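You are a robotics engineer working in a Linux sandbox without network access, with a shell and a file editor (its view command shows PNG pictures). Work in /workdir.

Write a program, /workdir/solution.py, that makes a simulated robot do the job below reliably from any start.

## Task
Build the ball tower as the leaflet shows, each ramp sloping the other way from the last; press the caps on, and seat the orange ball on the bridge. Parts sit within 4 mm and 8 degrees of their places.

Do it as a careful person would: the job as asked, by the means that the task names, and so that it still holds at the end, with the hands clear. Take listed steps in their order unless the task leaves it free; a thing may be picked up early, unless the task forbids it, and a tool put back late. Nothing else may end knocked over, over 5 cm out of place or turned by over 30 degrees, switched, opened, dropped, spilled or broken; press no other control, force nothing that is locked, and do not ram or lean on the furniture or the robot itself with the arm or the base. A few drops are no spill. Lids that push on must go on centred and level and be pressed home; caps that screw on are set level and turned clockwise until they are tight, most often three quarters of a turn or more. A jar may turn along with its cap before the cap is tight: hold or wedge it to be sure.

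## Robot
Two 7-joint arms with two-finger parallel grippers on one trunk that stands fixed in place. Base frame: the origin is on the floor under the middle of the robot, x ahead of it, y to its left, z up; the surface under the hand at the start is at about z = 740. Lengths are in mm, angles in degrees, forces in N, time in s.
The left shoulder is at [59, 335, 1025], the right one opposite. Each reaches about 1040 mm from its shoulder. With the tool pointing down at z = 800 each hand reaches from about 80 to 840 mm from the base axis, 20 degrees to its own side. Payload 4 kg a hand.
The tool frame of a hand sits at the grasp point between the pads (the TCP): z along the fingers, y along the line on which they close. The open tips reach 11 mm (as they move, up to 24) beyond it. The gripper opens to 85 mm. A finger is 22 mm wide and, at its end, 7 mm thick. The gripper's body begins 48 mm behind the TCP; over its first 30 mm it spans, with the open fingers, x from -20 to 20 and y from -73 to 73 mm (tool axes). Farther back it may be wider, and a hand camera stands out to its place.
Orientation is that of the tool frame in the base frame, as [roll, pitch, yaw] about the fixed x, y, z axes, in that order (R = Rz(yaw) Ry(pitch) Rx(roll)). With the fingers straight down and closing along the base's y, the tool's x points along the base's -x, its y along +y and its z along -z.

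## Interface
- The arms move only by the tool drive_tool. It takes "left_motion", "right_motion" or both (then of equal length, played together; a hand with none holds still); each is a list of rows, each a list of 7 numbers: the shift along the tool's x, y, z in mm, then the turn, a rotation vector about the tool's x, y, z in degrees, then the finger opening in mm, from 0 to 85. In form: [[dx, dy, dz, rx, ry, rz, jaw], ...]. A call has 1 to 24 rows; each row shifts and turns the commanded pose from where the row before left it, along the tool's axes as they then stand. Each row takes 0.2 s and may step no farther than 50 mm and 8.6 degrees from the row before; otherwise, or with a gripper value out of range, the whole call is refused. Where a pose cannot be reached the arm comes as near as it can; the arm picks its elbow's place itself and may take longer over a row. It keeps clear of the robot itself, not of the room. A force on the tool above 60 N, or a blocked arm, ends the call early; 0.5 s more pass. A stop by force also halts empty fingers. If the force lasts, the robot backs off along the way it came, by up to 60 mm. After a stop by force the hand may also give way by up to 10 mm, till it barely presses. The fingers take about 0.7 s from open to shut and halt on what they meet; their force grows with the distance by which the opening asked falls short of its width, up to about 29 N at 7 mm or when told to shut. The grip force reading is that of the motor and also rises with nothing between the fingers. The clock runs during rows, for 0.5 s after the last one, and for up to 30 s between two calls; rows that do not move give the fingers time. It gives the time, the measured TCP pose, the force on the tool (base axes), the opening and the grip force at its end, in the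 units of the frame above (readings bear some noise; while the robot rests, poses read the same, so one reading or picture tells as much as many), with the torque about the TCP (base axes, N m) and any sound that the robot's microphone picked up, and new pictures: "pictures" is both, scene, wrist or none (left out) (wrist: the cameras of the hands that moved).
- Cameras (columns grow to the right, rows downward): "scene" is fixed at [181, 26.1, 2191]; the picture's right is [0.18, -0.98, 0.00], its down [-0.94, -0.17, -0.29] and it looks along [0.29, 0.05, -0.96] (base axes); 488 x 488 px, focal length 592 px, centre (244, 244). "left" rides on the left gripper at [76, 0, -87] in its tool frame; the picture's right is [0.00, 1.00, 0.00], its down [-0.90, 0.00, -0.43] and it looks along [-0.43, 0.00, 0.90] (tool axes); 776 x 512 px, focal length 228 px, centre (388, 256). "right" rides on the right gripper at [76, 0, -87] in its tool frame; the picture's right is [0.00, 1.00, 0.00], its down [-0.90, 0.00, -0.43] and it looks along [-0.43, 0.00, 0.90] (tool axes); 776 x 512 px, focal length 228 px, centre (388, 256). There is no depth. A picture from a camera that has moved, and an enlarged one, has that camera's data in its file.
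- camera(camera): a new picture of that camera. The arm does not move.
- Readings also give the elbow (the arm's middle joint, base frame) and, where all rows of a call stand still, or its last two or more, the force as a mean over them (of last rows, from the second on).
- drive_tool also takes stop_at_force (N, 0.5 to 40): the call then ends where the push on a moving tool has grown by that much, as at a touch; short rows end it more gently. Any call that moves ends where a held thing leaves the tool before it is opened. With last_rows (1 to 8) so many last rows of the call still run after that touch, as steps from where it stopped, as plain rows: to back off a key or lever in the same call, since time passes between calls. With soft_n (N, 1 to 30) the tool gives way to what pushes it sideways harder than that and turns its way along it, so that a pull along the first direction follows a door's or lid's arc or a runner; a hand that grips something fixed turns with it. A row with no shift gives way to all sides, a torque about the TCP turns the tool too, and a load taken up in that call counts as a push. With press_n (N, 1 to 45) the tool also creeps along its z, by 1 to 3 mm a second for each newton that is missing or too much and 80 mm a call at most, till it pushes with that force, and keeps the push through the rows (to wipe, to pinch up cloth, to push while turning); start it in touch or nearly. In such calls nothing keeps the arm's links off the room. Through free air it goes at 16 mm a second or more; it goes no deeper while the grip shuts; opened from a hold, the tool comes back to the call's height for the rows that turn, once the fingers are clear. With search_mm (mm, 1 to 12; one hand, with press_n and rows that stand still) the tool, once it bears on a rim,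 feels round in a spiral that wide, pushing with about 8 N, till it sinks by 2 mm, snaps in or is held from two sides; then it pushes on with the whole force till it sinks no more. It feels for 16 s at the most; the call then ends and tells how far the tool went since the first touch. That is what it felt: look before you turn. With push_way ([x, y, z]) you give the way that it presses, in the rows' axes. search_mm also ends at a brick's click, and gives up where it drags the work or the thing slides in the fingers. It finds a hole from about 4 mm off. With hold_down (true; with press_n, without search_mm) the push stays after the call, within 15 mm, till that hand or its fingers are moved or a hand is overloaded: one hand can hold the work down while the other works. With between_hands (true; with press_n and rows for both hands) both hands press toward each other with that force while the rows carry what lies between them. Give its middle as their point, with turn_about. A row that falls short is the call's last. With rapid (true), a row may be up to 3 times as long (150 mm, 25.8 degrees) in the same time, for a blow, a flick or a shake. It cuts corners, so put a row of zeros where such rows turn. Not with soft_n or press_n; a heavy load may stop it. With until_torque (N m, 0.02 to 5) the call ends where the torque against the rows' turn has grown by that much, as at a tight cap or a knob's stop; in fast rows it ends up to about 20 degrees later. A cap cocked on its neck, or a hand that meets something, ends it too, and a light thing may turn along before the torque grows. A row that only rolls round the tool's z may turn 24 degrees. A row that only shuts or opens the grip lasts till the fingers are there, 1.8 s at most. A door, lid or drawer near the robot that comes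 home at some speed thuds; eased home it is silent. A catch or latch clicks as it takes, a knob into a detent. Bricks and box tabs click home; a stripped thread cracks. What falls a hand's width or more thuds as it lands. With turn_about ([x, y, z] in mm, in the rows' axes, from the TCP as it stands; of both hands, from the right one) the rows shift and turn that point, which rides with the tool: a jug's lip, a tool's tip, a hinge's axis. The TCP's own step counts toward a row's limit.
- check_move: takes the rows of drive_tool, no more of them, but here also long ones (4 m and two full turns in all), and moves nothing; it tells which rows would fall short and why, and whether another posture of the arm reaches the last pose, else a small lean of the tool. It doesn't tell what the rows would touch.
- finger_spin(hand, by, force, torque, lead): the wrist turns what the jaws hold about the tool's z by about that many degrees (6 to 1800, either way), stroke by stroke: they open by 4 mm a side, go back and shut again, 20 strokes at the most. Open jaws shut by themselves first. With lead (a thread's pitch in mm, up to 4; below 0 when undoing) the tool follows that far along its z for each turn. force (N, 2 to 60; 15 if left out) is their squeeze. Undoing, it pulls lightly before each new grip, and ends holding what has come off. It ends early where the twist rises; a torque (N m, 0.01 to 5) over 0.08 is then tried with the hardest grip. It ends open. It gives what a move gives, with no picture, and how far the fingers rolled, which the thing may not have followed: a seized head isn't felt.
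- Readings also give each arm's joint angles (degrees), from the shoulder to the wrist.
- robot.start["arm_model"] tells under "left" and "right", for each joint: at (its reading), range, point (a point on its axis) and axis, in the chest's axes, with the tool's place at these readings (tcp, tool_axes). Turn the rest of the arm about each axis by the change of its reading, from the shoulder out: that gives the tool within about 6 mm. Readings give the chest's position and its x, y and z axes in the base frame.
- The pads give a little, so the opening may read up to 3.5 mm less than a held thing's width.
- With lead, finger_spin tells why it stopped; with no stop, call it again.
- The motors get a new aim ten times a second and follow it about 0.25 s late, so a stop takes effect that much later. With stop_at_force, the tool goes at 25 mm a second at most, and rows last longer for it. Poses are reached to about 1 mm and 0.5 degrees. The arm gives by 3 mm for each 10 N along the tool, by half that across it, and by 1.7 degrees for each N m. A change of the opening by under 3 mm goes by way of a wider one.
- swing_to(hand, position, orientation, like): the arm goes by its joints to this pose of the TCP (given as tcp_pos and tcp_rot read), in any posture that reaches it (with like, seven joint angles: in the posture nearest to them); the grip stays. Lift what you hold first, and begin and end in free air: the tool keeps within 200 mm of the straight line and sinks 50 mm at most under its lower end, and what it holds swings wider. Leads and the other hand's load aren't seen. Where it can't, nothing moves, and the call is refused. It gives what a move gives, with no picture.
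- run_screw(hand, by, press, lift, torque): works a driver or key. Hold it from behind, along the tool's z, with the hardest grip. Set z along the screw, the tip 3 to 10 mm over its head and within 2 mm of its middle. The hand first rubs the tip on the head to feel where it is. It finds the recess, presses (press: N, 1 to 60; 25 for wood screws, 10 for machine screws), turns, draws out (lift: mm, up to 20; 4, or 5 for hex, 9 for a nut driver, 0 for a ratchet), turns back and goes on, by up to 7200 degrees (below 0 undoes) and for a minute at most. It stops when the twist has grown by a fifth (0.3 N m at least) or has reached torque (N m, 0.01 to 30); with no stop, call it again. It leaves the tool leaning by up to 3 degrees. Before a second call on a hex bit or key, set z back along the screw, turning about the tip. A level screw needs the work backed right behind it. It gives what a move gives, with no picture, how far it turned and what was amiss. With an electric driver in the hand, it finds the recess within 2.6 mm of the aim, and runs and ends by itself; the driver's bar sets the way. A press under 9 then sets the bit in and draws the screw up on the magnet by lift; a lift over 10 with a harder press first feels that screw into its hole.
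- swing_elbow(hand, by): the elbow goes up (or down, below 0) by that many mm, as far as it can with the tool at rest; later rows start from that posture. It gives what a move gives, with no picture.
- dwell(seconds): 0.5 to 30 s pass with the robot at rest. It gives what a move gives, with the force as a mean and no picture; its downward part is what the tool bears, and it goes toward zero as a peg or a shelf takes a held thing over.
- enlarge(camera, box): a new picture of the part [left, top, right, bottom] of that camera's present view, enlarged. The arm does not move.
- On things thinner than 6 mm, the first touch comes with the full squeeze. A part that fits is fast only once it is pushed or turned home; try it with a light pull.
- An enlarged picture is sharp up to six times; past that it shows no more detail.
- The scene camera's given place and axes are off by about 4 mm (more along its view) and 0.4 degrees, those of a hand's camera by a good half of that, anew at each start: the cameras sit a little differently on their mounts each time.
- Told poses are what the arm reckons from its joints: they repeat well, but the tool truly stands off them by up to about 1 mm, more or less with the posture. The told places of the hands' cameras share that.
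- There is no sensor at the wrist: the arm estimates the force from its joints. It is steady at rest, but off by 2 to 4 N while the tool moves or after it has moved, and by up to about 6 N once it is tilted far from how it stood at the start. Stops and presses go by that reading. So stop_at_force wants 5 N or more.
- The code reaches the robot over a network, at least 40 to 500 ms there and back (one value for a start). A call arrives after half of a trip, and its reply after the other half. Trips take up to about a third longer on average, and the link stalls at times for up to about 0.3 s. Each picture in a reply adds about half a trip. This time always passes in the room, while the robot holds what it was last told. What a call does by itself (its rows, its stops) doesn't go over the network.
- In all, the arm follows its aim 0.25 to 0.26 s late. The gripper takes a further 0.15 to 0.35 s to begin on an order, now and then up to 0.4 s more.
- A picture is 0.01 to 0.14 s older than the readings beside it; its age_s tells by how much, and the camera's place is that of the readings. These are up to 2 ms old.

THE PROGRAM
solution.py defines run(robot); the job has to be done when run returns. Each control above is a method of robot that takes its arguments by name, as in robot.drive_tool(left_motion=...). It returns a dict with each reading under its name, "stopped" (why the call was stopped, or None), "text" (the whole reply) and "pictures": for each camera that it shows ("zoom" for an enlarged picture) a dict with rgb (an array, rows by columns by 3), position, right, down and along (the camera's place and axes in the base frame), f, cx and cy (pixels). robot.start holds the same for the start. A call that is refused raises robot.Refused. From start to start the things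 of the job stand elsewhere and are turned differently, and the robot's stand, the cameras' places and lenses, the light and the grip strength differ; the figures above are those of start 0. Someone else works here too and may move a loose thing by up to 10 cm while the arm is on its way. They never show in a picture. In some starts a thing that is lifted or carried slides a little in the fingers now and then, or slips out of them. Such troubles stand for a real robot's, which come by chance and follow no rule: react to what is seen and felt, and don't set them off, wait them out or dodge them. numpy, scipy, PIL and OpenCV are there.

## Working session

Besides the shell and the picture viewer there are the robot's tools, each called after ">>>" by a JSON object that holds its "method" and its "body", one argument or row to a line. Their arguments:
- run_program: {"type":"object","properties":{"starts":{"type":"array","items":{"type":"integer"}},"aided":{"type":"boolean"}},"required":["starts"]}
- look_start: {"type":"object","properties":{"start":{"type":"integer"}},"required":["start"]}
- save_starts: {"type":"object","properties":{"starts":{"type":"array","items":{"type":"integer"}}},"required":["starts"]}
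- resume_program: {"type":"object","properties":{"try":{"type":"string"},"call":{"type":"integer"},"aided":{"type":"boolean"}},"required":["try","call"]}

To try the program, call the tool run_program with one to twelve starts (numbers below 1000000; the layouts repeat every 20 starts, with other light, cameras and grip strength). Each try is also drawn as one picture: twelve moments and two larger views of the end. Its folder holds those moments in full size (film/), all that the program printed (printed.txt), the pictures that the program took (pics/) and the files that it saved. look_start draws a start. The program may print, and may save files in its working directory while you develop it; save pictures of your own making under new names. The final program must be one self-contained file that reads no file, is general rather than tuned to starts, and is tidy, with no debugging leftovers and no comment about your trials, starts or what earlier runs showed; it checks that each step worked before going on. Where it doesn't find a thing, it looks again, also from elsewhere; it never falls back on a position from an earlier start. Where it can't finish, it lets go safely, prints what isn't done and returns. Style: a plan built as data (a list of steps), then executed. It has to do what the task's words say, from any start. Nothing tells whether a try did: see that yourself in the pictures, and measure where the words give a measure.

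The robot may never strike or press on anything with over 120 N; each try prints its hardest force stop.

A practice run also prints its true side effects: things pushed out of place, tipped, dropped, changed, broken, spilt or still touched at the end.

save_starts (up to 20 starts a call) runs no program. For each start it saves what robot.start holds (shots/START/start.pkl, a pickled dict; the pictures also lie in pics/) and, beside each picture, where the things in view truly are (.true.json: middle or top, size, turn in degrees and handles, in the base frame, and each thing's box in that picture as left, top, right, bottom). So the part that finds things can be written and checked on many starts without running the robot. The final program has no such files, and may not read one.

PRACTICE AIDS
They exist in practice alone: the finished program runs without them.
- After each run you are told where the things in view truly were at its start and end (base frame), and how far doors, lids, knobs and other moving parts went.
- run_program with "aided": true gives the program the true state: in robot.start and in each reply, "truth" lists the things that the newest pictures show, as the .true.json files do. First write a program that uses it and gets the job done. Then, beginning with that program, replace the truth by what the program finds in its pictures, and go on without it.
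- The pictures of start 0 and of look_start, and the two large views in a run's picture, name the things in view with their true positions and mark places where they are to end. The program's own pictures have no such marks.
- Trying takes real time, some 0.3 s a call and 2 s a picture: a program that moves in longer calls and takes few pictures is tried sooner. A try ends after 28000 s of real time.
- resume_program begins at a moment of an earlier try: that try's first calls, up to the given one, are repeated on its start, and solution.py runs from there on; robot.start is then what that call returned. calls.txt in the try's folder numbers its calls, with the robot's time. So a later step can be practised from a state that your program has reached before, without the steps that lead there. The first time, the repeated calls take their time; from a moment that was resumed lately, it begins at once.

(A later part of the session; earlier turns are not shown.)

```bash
    return shift(*38 * aside, height) @ tool


def strain(arm, tool):
    """How awkward a pose of the tool is for an arm; infinite out of its easy reach."""
    links = arm.elbow_up(tool)
    if links is None or tool[2, 2] > -0.5:
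        return np.inf
    shoulder, elbow, wrist = links
    bend = np.degrees(np.arccos(np.clip(tool[:3, 2] @ (wrist - elbow) / FOREARM, -1, 1)))
    twist = wrap(bearing_of(tool)[0] - np.degrees(np.arctan2(*(wrist - shoulder)[1::-1])))
    excess = np.array([(norm(wrist - shoulder) - 650) / 45, (35 - bend) / 12, (bend - 92) / 10, abs(twist) / 110])
    return float(np.sum(excess.clip(0) ** 2))


def station(arm, tool, width, obstacles):
    """The cost of lowering the open fingers to a pose, and the opening that suits it."""
    poses = [tool, raised(tool, 15), raised(tool, LIFT), overlook(tool)]
    cost = max(strain(arm, poses[0]), strain(arm, poses[2]), strain(arm, poses[3]))
    if cost > 6:
        return np.inf, width
    hand = np.min([obstacles.gaps(*arm_balls(at, arm.elbow_up(at))) for at in poses])
    if hand < 3:
        return np.inf, width
    choices = []
    for opening in np.rint(width + np.array([16, 9, 5])):
        gaps = np.min([obstacles.gaps(placed_balls(at, finger_skin(opening))) for at in poses], axis=0)
        choices.append((np.sum((6 - gaps).clip(0) ** 2) / 9 if gaps.min() > -1 else np.inf, opening))
        if np.sort(gaps)[1] > 6:
            break
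    tightness, opening = min(choices)
    return cost + tightness + (max(15 - hand, 0) / 6) ** 2, opening


def moves(arm, parts, seat, obstacles):
    """The ways for an arm to bring one of some standing parts of a kind, or one fallen part, to a seat."""
    def best_stations(tools):
        costs = [(*station(arm, tool, width, obstacles), index) for index, tool in enumerate(tools)]
        return [(cost, opening, tools[index]) for cost, opening, index in sorted(costs)[:4] if cost < np.inf]

    kind = parts[0].kind
    for cost, width, grasps in fallen_grasps(parts[0]) if parts[0].fallen else upright_grasps(kind):
        starts = [(part, *start) for part in parts for start in best_stations([part.pose @ grasp for grasp in grasps])]
        if not starts:
            continue
        drop = max(TABLE + 2 - apply(seat @ grasps[0], finger_skin(round(width + 6))[:, :3])[:, 2].min(), 0)
        ends = best_stations([upright(*seat[:3, 3] + drop * UP, yaw) @ shift(*-seat[:3, 3]) @ seat @ grasps[0]
                              for yaw in (range(0, 360, 15) if kind.round else [0])])
        for (part, first, opening, start), (last, release, end) in itertools.product(starts, ends):
            grasp = inverse(part.pose) @ start
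            way = norm(step_of(inverse(start) @ end)[3:])
            yield Move(cost + first + last + drop + way / 200, arm, part, grasp, width, end @ inverse(grasp), opening, release)


E
cat > src/85_site.py <<'E'
# ---------------------------------------------------------------- the site

class Site:
    """What lies where, and how the arms get about in it and look at it."""

    def __init__(self, robot):
        self.arms = [Arm(robot, hand) for hand in HANDS]
        self.room = Room(*find_table(*(arm.first_picture for arm in self.arms)))
        self.base = None
        self.loose = []
        self.done = []

    def standing(self, steps):
        return [Part(step.kind, self.base.pose @ step.seat) for step in steps]

    def things(self, but=None):
        return [part for part in self.standing(self.done) + self.loose if part is not but]

    def missing(self, kind):
        return KIT[kind] - sum(part.kind is kind for part in self.things())

    def other(self, arm):
        return self.arms[arm is self.arms[0]]

    def home(self, arm):
        return aimed((370, min(self.room.left - 125, 480) if arm.side > 0 else -480, 1110), 0)

    def is_home(self, arm):
        return norm(step_of(inverse(arm.aim) @ self.home(arm))) < 5

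    def obstacles(self, arm, parts):
        """What an arm has to keep clear of while the other one is at home."""
        other = self.other(arm)
        return self.room.obstacles(parts, np.vstack(arm_balls(self.home(other), other.elbow_up(self.home(other)))))

    def travel(self, arm, goal, load=None):
        """Takes a hand to a pose by a clear way."""
        other = self.other(arm)
        obstacles = self.room.obstacles(self.things(), np.vstack(arm_balls(other.tool, other.links(other.joints))))
        found = route(arm, arm.aim, arm.joints, goal, obstacles, arm.width if load else arm.jaw, load)
        if not found:
            raise Trouble(f"the {arm.hand} arm finds no clear way")
        arm.move(found[0])

    def park(self, arm):
        if not self.is_home(arm):
            self.travel(arm, self.home(arm))
            arm.raise_elbow()

    def pictures_from(self, arm, poses, box=WHOLE_VIEW, points=None):
        """Pictures from those of the poses that the arm can get to, each raised until the hand has room."""
        self.park(self.other(arm))
        arm.jaw, pictures = 85.0, []
        obstacles = self.obstacles(arm, self.things())
        for tool in poses:
            heights = (pulled_in(arm, raised(tool, z)) for z in np.arange(0, 1140 - tool[2, 3], 30))
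            roomy = (at for at in heights if arm.elbow_up(at) is not None
                     and obstacles.gaps(*robot_balls(at, arm.elbow_up(at), arm.jaw)).min() > 18)
            try:
                self.travel(arm, next(roomy))
            except (Trouble, StopIteration):
                trace('skip view', tool[:3, 3])
                continue
            arm.raise_elbow()
            pictures.append(arm.look(box if points is None else arm.box_around(points, 20)))
        return pictures

    def overview(self, arm, x=580):
        poses = [aimed((x, self.room.middle + arm.side * y, 1100), -90 * arm.side) for y in (426, 246, 56)]
        return self.pictures_from(arm, poses, WIDE_VIEW)

    def close_ups(self, place, radius):
        """Enlarged pictures of a place from three sides."""
        arm = min(self.arms, key=lambda arm: norm(place - arm.shoulder))
        heading = np.degrees(np.arctan2(*(place - arm.shoulder)[1::-1]))
        poses = [aimed(place + (130 + radius) * UP, heading + yaw) for yaw in (-90, 0, 90)]
        return self.pictures_from(arm, poses, points=place + circle(radius + 10, 8))

    def calibrate(self, arm):
        heading = np.degrees(np.arctan2(*(self.base.middle - arm.shoulder)[1::-1]))
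        poses = [aimed(self.base.middle + 115 * UP, heading + arm.side * yaw, tilt) @ shift(-30)
                 for yaw, tilt in ((-110, 0), (-40, 20), (40, 20), (110, 0))]
        pictures = self.pictures_from(arm, poses)
        arm.mount, self.base.pose, error = calibrated(pictures, self.base)
        trace('calib', arm.hand, len(pictures), step_of(inverse(MOUNT) @ arm.mount), self.base.pose[:3, 3], yaw_of(self.base.pose), error)

    def get_to_know(self):
        """Finds the leaflet and the base, calibrates the cameras on the base and then finds the parts."""
        self.park(self.arms[1])
        views = {arm: self.overview(arm) for arm in self.arms}
        pictures = sum(views.values(), [])
        self.room.leaflet, = find(pictures, self.room.ground, LEAFLET, 1, [], 0.45)
        self.base, = find(pictures, self.room.ground, BASE, 1, [self.room.leaflet], 0.45)
        self.done = PLAN[:1]
        for arm in self.arms[::-1]:
            self.calibrate(arm)
            for picture in views[arm]:
                picture.camera = picture.tool @ arm.mount
        self.room.leaflet = refit(pictures, self.room.leaflet, 8)[0]
        self.take_stock(pictures)

    def take_stock(self, pictures):
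        """Finds the loose parts: first those that stand on the table, then, from close by, any others."""
        self.loose = []
        for kind in KIT:
            if self.missing(kind):
                known = self.things() + [self.room.leaflet]
                self.loose += find(pictures, self.room.ground, kind, self.missing(kind), known, 0.68)
        for kind in KIT:
            if self.missing(kind) and kind is not RING:
                self.track_down(pictures, kind)
        trace('stock', len(self.loose), len(self.done))

    def track_down(self, pictures, kind):
        places = hints(pictures, self.room.ground, kind, self.things() + [self.room.leaflet])
        for place, yaw in places[:self.missing(kind) + 2]:
            close_ups = self.close_ups(place, kind.radius)
            part, score = recognise(close_ups, kind, place, yaw, self.things())
            for picture in close_ups:
                trace('  recognise', kind.name, part.middle, round(part.heading), round(lean_of(part.pose)), '%.2f' % score, picture=picture, parts=[part])
            trace('  dump', dump=(close_ups, self, kind.name, place, yaw))
            if score > 0.65 and not any(other.kind is kind and norm(other.middle - part.middle) < 12 for other in self.things()):
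                self.loose.append(part)
                if not self.missing(kind):
                    return

    def audit(self, pictures):
        """Finds the base anew, and takes the steps whose parts are no longer in place as not done."""
        tower = self.standing(self.done)
        (self.base,), score = fit(pictures, tower[:1], (6, 6, 0, 0, 0, 2), tower[1:])
        trace('audit base', self.base.pose[:3, 3], '%.2f' % score)
        if score < 0.5:
            self.base = (find(pictures, self.room.ground, BASE, 1, [self.room.leaflet], 0.3) or [self.base])[0]
        for step in self.done[:0:-1]:
            if not any(step in above.on for above in self.done):
                part, = self.standing([step])
                others = self.standing(done for done in self.done if done is not step)
                score = fit(pictures, [part], (3, 3, 1, 0, 0, 1), others)[1]
                trace('audit', step.number, step.kind.name, '%.2f' % score)
                if score < 0.5:
                    self.done.remove(step)

    def look_again(self, x=580):
        pictures = sum((self.overview(arm, x) for arm in sorted(self.arms, key=self.is_home)), [])
        trace('dump', dump=(pictures, self))
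        self.audit(pictures)
        self.take_stock(pictures)
        for picture in pictures:
            trace('view', picture=picture, parts=self.things())

    def free_spots(self, kind):
        """Places on the table with room all round a part, those between the arms first."""
        crowd, tower = self.room.obstacles(self.things()), self.room.obstacles(self.standing(PLAN[3:]))
        places = corners(np.arange(310, 700, 35), np.arange(self.room.right + 100, self.room.left - 100, 35), [TABLE])
        for place in sorted(places, key=lambda place: norm(place[:2] - (430, self.room.middle / 2))):
            for yaw in (0,) if kind.round else (90, -90, 0, 180):
                points = apply(upright(*place, yaw), kind.skin)
                balls = np.c_[points, np.full(len(points), 15)]
                if (points[:, 0].min() > 240 and crowd.gaps(balls)[1:].min() > 25
                        and tower.gaps(balls + (0, 0, 0, 60))[1:].min() > 20):
                    yield upright(*place, yaw)


E
cat > src/90_build.py <<'E'
# ---------------------------------------------------------------- building

class Builder(Site):
    """Carries out the steps, checks each, and puts right what goes wrong."""

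    sure = 0.75  # the share of a part's edges that a close look has to show

    def choose(self, parts, seat, things, hover=30):
        """The easiest way among some things to bring one of the parts to a seat, or None."""
        options = [move for arm in self.arms for move in moves(arm, parts, seat, self.obstacles(arm, things))]
        options.sort(key=lambda move: move.cost)
        return next((move for move in options[:6] + options[6:60:5] if self.is_feasible(move, things, hover)), None)

    def is_feasible(self, move, things, hover):
        arm, kind = move.arm, move.part.kind
        start, end = move.part.pose @ move.grasp, move.goal @ move.grasp
        there = route(arm, arm.aim, arm.joints, overlook(start), self.obstacles(arm, things), move.opening)
        lifted = there and arm.postures(there[1], [raised(start, LIFT), start, raised(start, LIFT)])
        across = lifted and route(arm, raised(start, LIFT), lifted[-1][0], seat_view(arm, end, kind, hover),
                                  self.obstacles(arm, [thing for thing in things if thing is not move.part]),
                                  move.width, Part(kind, inverse(move.grasp)))
        return bool(across and arm.postures(across[1], [raised(end, 15), end, raised(end, LIFT), overlook(end)]))

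    def stays_handy(self, part):
        """Whether a part can be taken from where it stands even for the last step that needs its kind."""
        last = [step for step in PLAN if step.kind is part.kind][-1]
        return bool(self.choose([part], self.base.pose @ last.seat, self.standing(PLAN[:PLAN.index(last)]) + [part]))

    # ------------------------------------------------------------ moving one part

    def pick(self, move):
        """Looks closely at the part, takes it and lifts it; gives the part as it sits in the tool's frame."""
        arm, part = move.arm, move.part
        self.park(self.other(arm))
        arm.jaw = float(move.opening)
        self.travel(arm, overlook(part.pose @ move.grasp))
        picture = arm.look(arm.box_around(part.skin, 25))
        seen, score = refit([picture], part, 8 if not part.fallen else 4, self.things(but=part))
        trace('pick', part.kind.name, seen.pose[:3, 3] - part.pose[:3, 3], 'match %.2f' % score, picture=picture, parts=[seen])
        if score < self.sure:
            raise Trouble(f"the {part.kind.name} is not where it was")
        part.pose = seen.pose
        tool = part.pose @ move.grasp
        arm.go(raised(tool, LIFT))
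        if arm.feel(tool, force=9) and arm.tool[2, 3] > tool[2, 3] + 2:
            raise Trouble(f"the fingers met something on the way down to the {part.kind.name}")
        arm.grip(0)
        trace('width', arm.width)
        if not -4.5 < arm.width - move.width < 3:
            raise Trouble(f"the fingers missed the {part.kind.name}")
        self.loose.remove(part)
        held = Part(part.kind, inverse(arm.tool) @ part.pose)
        arm.go(raised(tool, LIFT))
        return held

    def measure_held(self, picture, held):
        """The part in the fingers where a picture shows it. Mostly it has kept its place or slid straight down."""
        part = Part(held.kind, picture.tool @ held.pose)
        frame = upright(*apply(picture.tool, (0, 0, 15)), bearing_of(picture.tool)[0])
        (kept,), score = fit([picture], [part], (0.7, 0.7, 5, 0.4, 1.5, 0.5), (), frame)
        for drop in (0, 12, 24):
            if score < 0.85:
                slid, _ = fit([picture], [Part(part.kind, raised(part.pose, -drop))], (8, 0.7, 8, 0.4, 10, 0.5), (), frame)
                (slid,), slid_score = fit([picture], slid, (3, 0.7, 3, 0.4, 3, 0.5), (), frame)
                if slid_score > score + 0.07:
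                    kept, score = slid, slid_score
        trace('held', step_of(inverse(frame) @ kept.pose @ inverse(part.pose) @ frame), '%.2f' % score, dump=(picture, held) if score < 0.8 else None)
        if score < self.sure - 0.25:
            raise Trouble(f"the {held.kind.name} does not sit well in the fingers")
        return kept

    def measure_seat(self, picture, step, goal, in_hand):
        """The goal, moved along with the parts that it rests on to where a picture shows them."""
        supports = self.standing(step.on)
        others = self.standing(done for done in self.done if done not in step.on) + [in_hand]
        for reach in (5, 15):
            seen, score = fit([picture], supports, (reach, reach, 1, 0, 0, reach / 4), others, upright(*goal[:3, 3]))
            trace('seat', (seen[0].pose @ inverse(supports[0].pose) @ goal - goal)[:3, 3], '%.2f' % score, picture=picture, parts=[in_hand] + seen)
            if score > self.sure:
                return seen[0].pose @ inverse(supports[0].pose) @ goal
        raise Trouble(f"the seat of the {step.kind.name} is not where it was")

    def set_down(self, arm, held, goal, step):
        """Measures the part in the fingers and its seat, and lowers it until it sits; gives its pose there."""
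        for _ in range(4):
            self.travel(arm, seat_view(arm, goal @ inverse(held.pose), held.kind, step.hover), held)
            if arm.width < 6:
                raise Trouble(f"the {held.kind.name} has left the fingers")
            picture = arm.look(arm.box_around(np.vstack([apply(arm.tool, held.skin), apply(goal, held.kind.skin)]), 30))
            in_hand = self.measure_held(picture, held)
            held.pose = inverse(picture.tool) @ in_hand.pose
            found = self.measure_seat(picture, step, goal, in_hand) if step.on else goal
            tool = found @ inverse(held.pose)
            swerved = shift(*found[:3, :3] @ step.swerve) @ tool
            stopped = arm.feel(raised(swerved, step.hover), raised(swerved, 6), raised(tool, 6), raised(tool, -1.5), force=14)
            trace('down', stopped, step_of(inverse(tool) @ arm.tool), arm.force, arm.width)
            if arm.width < 6:
                raise Trouble(f"the {held.kind.name} has left the fingers")
            if arm.tool[2, 3] - tool[2, 3] < 2.5:
                return found
            arm.go(raised(arm.aim, 25))
        raise Trouble(f"the {held.kind.name} does not go onto its seat")

    def press_home(self, arm, move, seat, snaps):
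        """Presses a cap till it snaps: by its sides first, and else with the shut fingers on its top."""
        tool = arm.aim
        for force in (15, 20, 25):
            if arm.snaps == snaps:
                arm.press(force)
                trace('press', force, step_of(inverse(tool) @ arm.tool), arm.force, arm.snaps)
        arm.go(raised(tool, min(arm.aim[2, 3] - tool[2, 3] + 2, 1)))
        if arm.snaps == snaps:
            arm.grip(move.release)
            on_top = upright(*apply(seat, CAP.height * UP), bearing_of(tool)[0]) @ pinch(0, 0, -bearing_of(tool)[1])
            arm.go(raised(tool, 35))
            arm.grip(0)
            arm.feel(raised(on_top, 12), on_top, force=8)
            arm.press(28)
            arm.go(raised(on_top, 12))
            trace('pressed on top', arm.snaps)

    def let_go(self, arm, release):
        tool = arm.aim
        arm.grip(release)
        arm.go(tool @ shift(z=-25), overlook(tool))

    def check(self, arm, part, reach):
        """The part that was just set down as a close look shows it, if it is within some reach of its place."""
        picture = arm.look(arm.box_around(part.skin, 25))
        frame = upright(*part.middle, part.heading)
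        (seen,), score = fit([picture], [part], (reach, reach, reach, 2, 2, reach), self.things(), frame)
        off = norm(seen.skin - part.skin).max() if not part.kind.round else norm(seen.middle - part.middle)
        trace('placed', step_of(inverse(frame) @ seen.pose @ inverse(part.pose) @ frame), 'off %.1f' % off, '%.2f' % score, picture=picture, parts=[seen])
        if score < self.sure - 0.1 or off > reach:
            raise Trouble(f"the {part.kind.name} does not sit where it should")
        return seen

    def bring(self, move, step):
        """Carries a part to a step's seat; if it cannot be set there, it goes back to where it was."""
        arm = move.arm
        trace('STEP', step.number, step.kind.name, arm.hand, move.part.pose[:2, 3], 'cost %.1f' % move.cost, bearing_of(move.part.pose @ move.grasp), bearing_of(move.goal @ move.grasp), move.opening, move.release)
        held, snaps = self.pick(move), arm.snaps
        try:
            seat = self.set_down(arm, held, move.goal, step)
        except Trouble:
            arm.grip(0)
            if arm.width > 6:
                self.set_down(arm, held, move.part.pose, Step(0, held.kind, None))
            raise
        if step.press:
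            self.press_home(arm, move, seat, snaps)
        self.let_go(arm, move.release)
        return Part(held.kind, seat)

    # ------------------------------------------------------------ making room

    def shift_to(self, move):
        placed = self.bring(move, Step(0, move.part.kind, None))
        if placed.fallen and not placed.kind.round:
            self.look_again()
        else:
            rotation = turn("z", placed.heading) @ turn("y", 90 * placed.fallen)
            placed = resting(placed.kind, rotation, placed.middle)
            self.loose.append(Part(placed.kind, shift(*(self.check(move.arm, placed, 8).middle - placed.middle)[:2]) @ placed.pose))

    def better_lies(self, part, spot):
        """Poses at a spot that bring a part nearer to its use: upright, or else easier to set upright."""
        if not part.fallen or part.kind.round and lean_of(part.pose) < 115:
            yield spot
        if part.fallen and not part.kind.round:
            roll = np.degrees(np.arctan2(part.pose[2, 1], part.pose[2, 2]))
            yield resting(part.kind, spot @ turn("x", roll - np.copysign(55, roll)), spot[:3, 3]).pose

    def rearrange(self, part):
        """Moves a part to a handy place on the table, setting it upright; tells whether there was a way."""
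        spots = list(itertools.islice(self.free_spots(part.kind), 0, 60, 5))
        for spot in spots:
            for seat in self.better_lies(part, spot):
                move = self.choose([part], seat, self.things())
                if move and self.stays_handy(Part(part.kind, spot)):
                    self.shift_to(move)
                    return True
        for spot in spots if part.fallen and part.kind.round else ():
            for heading in (180, 135, -135, 90, -90):
                laid = resting(part.kind, turn("z", heading) @ turn("y", 90), spot[:3, 3])
                if self.choose([laid], spot, self.things(but=part) + [laid]):
                    move = self.choose([part], laid.pose, self.things(), spin=False)
                    if move:
                        self.shift_to(move)
                        return True
        return False

    def clear_around_tower(self):
        """Moves the parts that the tower would put out of reach."""
        for part in list(self.loose):
            near = np.all(np.abs(apply(inverse(self.base.pose @ PEG_ROW), part.middle)[:2]) < (330, 230))
            if near and part.kind not in (RING, CATCH, RUNOUT, YELLOW) and not part.fallen and not self.stays_handy(part):
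                self.rearrange(part)

    # ------------------------------------------------------------ the steps

    def carry_out(self, step):
        for _ in range(5):
            parts = [part for part in self.loose if part.kind is step.kind]
            if not parts:
                raise Trouble(f"no {step.kind.name} is to be seen")
            standing = [part for part in parts if not part.fallen]
            move = standing and self.choose(standing, self.base.pose @ step.seat, self.things(), step.hover)
            if move:
                seen = self.check(move.arm, self.bring(move, step), 4)
                self.done.append(step)
                if not step.kind.round:
                    seen = seen.pose @ inverse(step.seat)
                    self.base.pose = upright(*(apply(seen, step.seat[:3, 3]) - apply(turn("z", yaw_of(seen)), step.seat[:3, 3]))[:2], self.base.pose[2, 3], yaw_of(seen))
                return
            neighbours = [other for other in self.loose if other.kind not in (step.kind, RING)
                          and min(norm(other.skin[:, None] - part.skin).min() for part in parts) < 30]
            if not any(self.rearrange(part) for part in parts + neighbours):
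                break
        raise Trouble(f"no {step.kind.name} is within reach")

    def free_hands(self):
        for arm in self.arms:
            if not self.is_home(arm) and arm.aim[2, 3] < 1080:
                arm.grip(max(arm.jaw, arm.width + 8, 30))
                arm.go(pulled_in(arm, raised(arm.aim, 40)))

    def build(self):
        self.get_to_know()
        cleared, failures = False, 0
        while len(self.done) < len(PLAN) and failures < 5:
            self.sure = 0.75 - 0.05 * failures
            try:
                if failures:
                    self.free_hands()
                    self.look_again((580, 580, 470, 660, 380)[failures])
                if not cleared:
                    self.clear_around_tower()
                    cleared = True
                self.carry_out(next(step for step in PLAN if step not in self.done))
                failures = 0
            except Trouble as trouble:
                print(trouble)
                trace('TROUBLE', trouble)
                failures += 1


def run(robot):
    builder = Builder(robot)
    builder.build()
    for arm in builder.arms:
        builder.park(arm)
    print("done", len(builder.done))
E
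python3 - <<'E'
s=open('/workdir/src/90_build.py').read()
s=s.replace('''    def choose(self, parts, seat, things, hover=30):''','''    def choose(self, parts, seat, things, hover=30):''').replace(", spin=False","")
open('/workdir/src/90_build.py','w').write(s)
s=open('/workdir/src/75_grasp.py').read()
s=s.replace("(range(0, 360, 15) if kind.round else [0])","(range(0, 360, 15) if kind.round and lean_of(seat) < 30 else [0])")
open('/workdir/src/75_grasp.py','w').write(s)
s=open('/workdir/dev/trace.py').read()
s=s.replace("""            if r.get('stopped') or 'sound' in r or 'hear' in r['text']: trace('  !', name, r.get('stopped'), r.get('sound'))
            if r.get('truth'): _LOG.append((_N[1], r['truth']))""","""            if r.get('stopped') or 'heard' in r['text']: trace('  !', name, (r.get('stopped') or '')[:75], r.get('heard'))
            _LOG.append((_N[1], r.get('truth') or [], {k: v for k, v in r.items() if 'tcp' in k or 'width' in k or k == 'time'}))""").replace("isinstance(x, Builder)","isinstance(x, Site)")
open('/workdir/dev/trace.py','w').write(s)
E
sed -i 's/for c,T in/for c,T,*_ in/' dev/tr.py
cat >> dev/lib.py <<'E'
def unplain_pic(d):
    R=d['camera'][:3,:3]; T=d['tool']@MOUNT
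    p=Picture(dict(rgb=d['rgb'],position=T[:3,3],right=T[:3,0],down=T[:3,1],along=T[:3,2],f=d['focal'],cx=d['centre'][0]+.5,cy=d['centre'][1]+.5),MOUNT,85,d['tint0'])
    p.camera=d['camera']; p.clear=d['clear']; return p
def unplain_site(d,k=0):
    class R: start=pickle.load(open(f'/workdir/shots/{k%20}/start.pkl','rb'))
    B=Builder(R); B.room=Room(*d['room']); P=lambda x: Part(KINDS[x[0]],x[1])
    B.room.leaflet=P(d['leaflet']); B.base=P(d['base']); B.loose=[P(x) for x in d['loose']]; B.done=[PLAN[i] for i in d['done']]
    for a,(aim,j,m) in zip(B.arms,d['arms']): a.aim=aim; a.tool=aim; a.joints=j; a.mount=m
    return B
E
cat > dev/t16.py <<'E'
exec(open('/workdir/dev/lib.py').read())
DEBUG=1
P,S=pickle.load(open('/workdir/runs/014_start142/d129.pkl','rb')); P=[unplain_pic(p) for p in P]; B=unplain_site(S,142)
B.audit(P); DEBUG=0
B.track_down=lambda *a:None
B.take_stock(P); print(len(B.loose)); DEBUG=1
t=time.time(); H=hints(P,B.room.ground,YELLOW,B.things()+[B.room.leaflet]); print(time.time()-t)
part,sc=recognise(P,YELLOW,*H[0],B.things()); print(part.middle,part.heading,lean_of(part.pose),sc,time.time()-t)
def fake(move):
    print('MOVE',move.arm.hand,'%.1f'%move.cost,move.width,bearing_of(move.part.pose@move.grasp),bearing_of(move.goal@move.grasp),move.goal[:3,3],lean_of(move.goal),'t',time.time()-t)
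B.shift_to=fake
base=list(B.loose)
for kind,lean in ((YELLOW,90),(RED,90),(RED,130),(CAP,90),(CAP,180)):
  for h in (0,100,180):
    part=resting(kind,turn('z',h)@turn('y',lean),np.array([674,-10,0.])); B.loose=base+[part]; t=time.time(); print(kind.name,lean,h,end=' '); B.rearrange(part) or print('NONE',time.time()-t)
for roll in (90,-90,180):
    part=resting(RAMP,turn('z',80)@turn('x',roll),np.array([330,330,0.])); B.loose=base+[part]; t=time.time(); print('ramp',roll,end=' '); B.rearrange(part) or print('NONE',time.time()-t)
E
python3 dev/t16.py
```

```text
audit base [441.3   55.67 741.19] 0.91
audit 3 yellow pillar 0.84
audit 2 run-out 0.89
audit 2 catch pad 0.88
17
  hint yellow pillar [687.  95. 751.] 0.0 0.75
0.22939133644104004
[677.29  97.58 740.41] -182.26472796341164 97.66225018604379 0.6764044943820224 4.601578712463379
yellow pillar 90 0 MOVE left 4.0 23 [  0. -15.  -0.] [180. -15.   0.] [ 439.   -101.    751.46] 89.99999999999999 t 3.708909034729004
yellow pillar 90 100 MOVE left 3.9 23 [-80. -50.  -0.] [-120.   40.    0.] [ 415. -101.  740.] 1.7075472925031877e-06 t 3.0714147090911865
yellow pillar 90 180 MOVE left 5.3 23 [  0. -50.  -0.] [-120.   40.    0.] [ 415. -101.  740.] 1.2074182697257333e-06 t 3.3691344261169434
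red pillar 90 0 MOVE left 4.0 23 [  0. -15.  -0.] [180. -15.   0.] [ 428.   -101.    751.46] 89.99999999999999 t 3.4310455322265625
red pillar 90 100 MOVE left 4.3 23 [-80. -50.  -0.] [-120.   40.    0.] [ 415. -101.  740.] 1.7075472925031877e-06 t 2.481323480606079
red pillar 90 180 MOVE left 8.0 23 [  0. -50.  -0.] [-120.   40.    0.] [ 415. -101.  740.] 1.2074182697257333e-06 t 2.816497325897217
red pillar 130 0 MOVE right 10.4 23 [ 0.  0. -0.] [180. -40.  -0.] [ 428.   -101.    755.64] 89.99999999999999 t 0.6639194488525391
red pillar 130 100 MOVE left 2.2 23 [-80. -30.  -0.] [ 0. 10. -0.] [ 428.   -101.    751.46] 89.99999999999999 t 0.617150068283081
red pillar 130 180 MOVE left 2.2 23 [  0. -30.  -0.] [ 0. 10. -0.] [ 428.   -101.    751.46] 89.99999999999999 t 0.590008020401001
cap 90 0 MOVE right 3.4 21 [  0. -15.  -0.] [135. -15.  -0.] [ 422.12 -108.12  750.5 ] 89.99999999999999 t 3.4215495586395264
cap 90 100 MOVE left 5.0 21 [-80. -50.  -0.] [-120.   40.    0.] [ 415. -101.  740.] 1.7075472925031877e-06 t 2.160053253173828
cap 90 180 MOVE left 7.6 21 [  0. -50.  -0.] [-120.   40.    0.] [ 415. -101.  740.] 1.2074182697257333e-06 t 2.562666177749634
cap 180 0 NONE 22.81003212928772
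cap 180 100 MOVE left 11.6 21 [-80. -50.  -0.] [90. 40.  0.] [ 415.   -230.93  755.86] 90.0 t 7.642467498779297
cap 180 180 MOVE right 12.6 21 [  0. -45.  -0.] [-90.  45.   0.] [ 415.   -111.07  757.29] 89.99999999999999 t 2.966179132461548
ramp 90 MOVE right 4.9 13.999999999999998 [ 80. -15.  -0.] [ 12.38  -8.54 -55.93] [ 695.   -370.1   748.32] 35.00000000000008 t 1.1852576732635498
ramp -90 NONE 0.7933850288391113
ramp 180 NONE 0.7577168941497803/workdir/src/75_grasp.py:90: UserWarning: Gimbal lock detected. Setting third angle to zero since it is not possible to uniquely determine all angles.
  poses = [tool, raised(tool, 15), raised(tool, LIFT), overlook(tool)]
```

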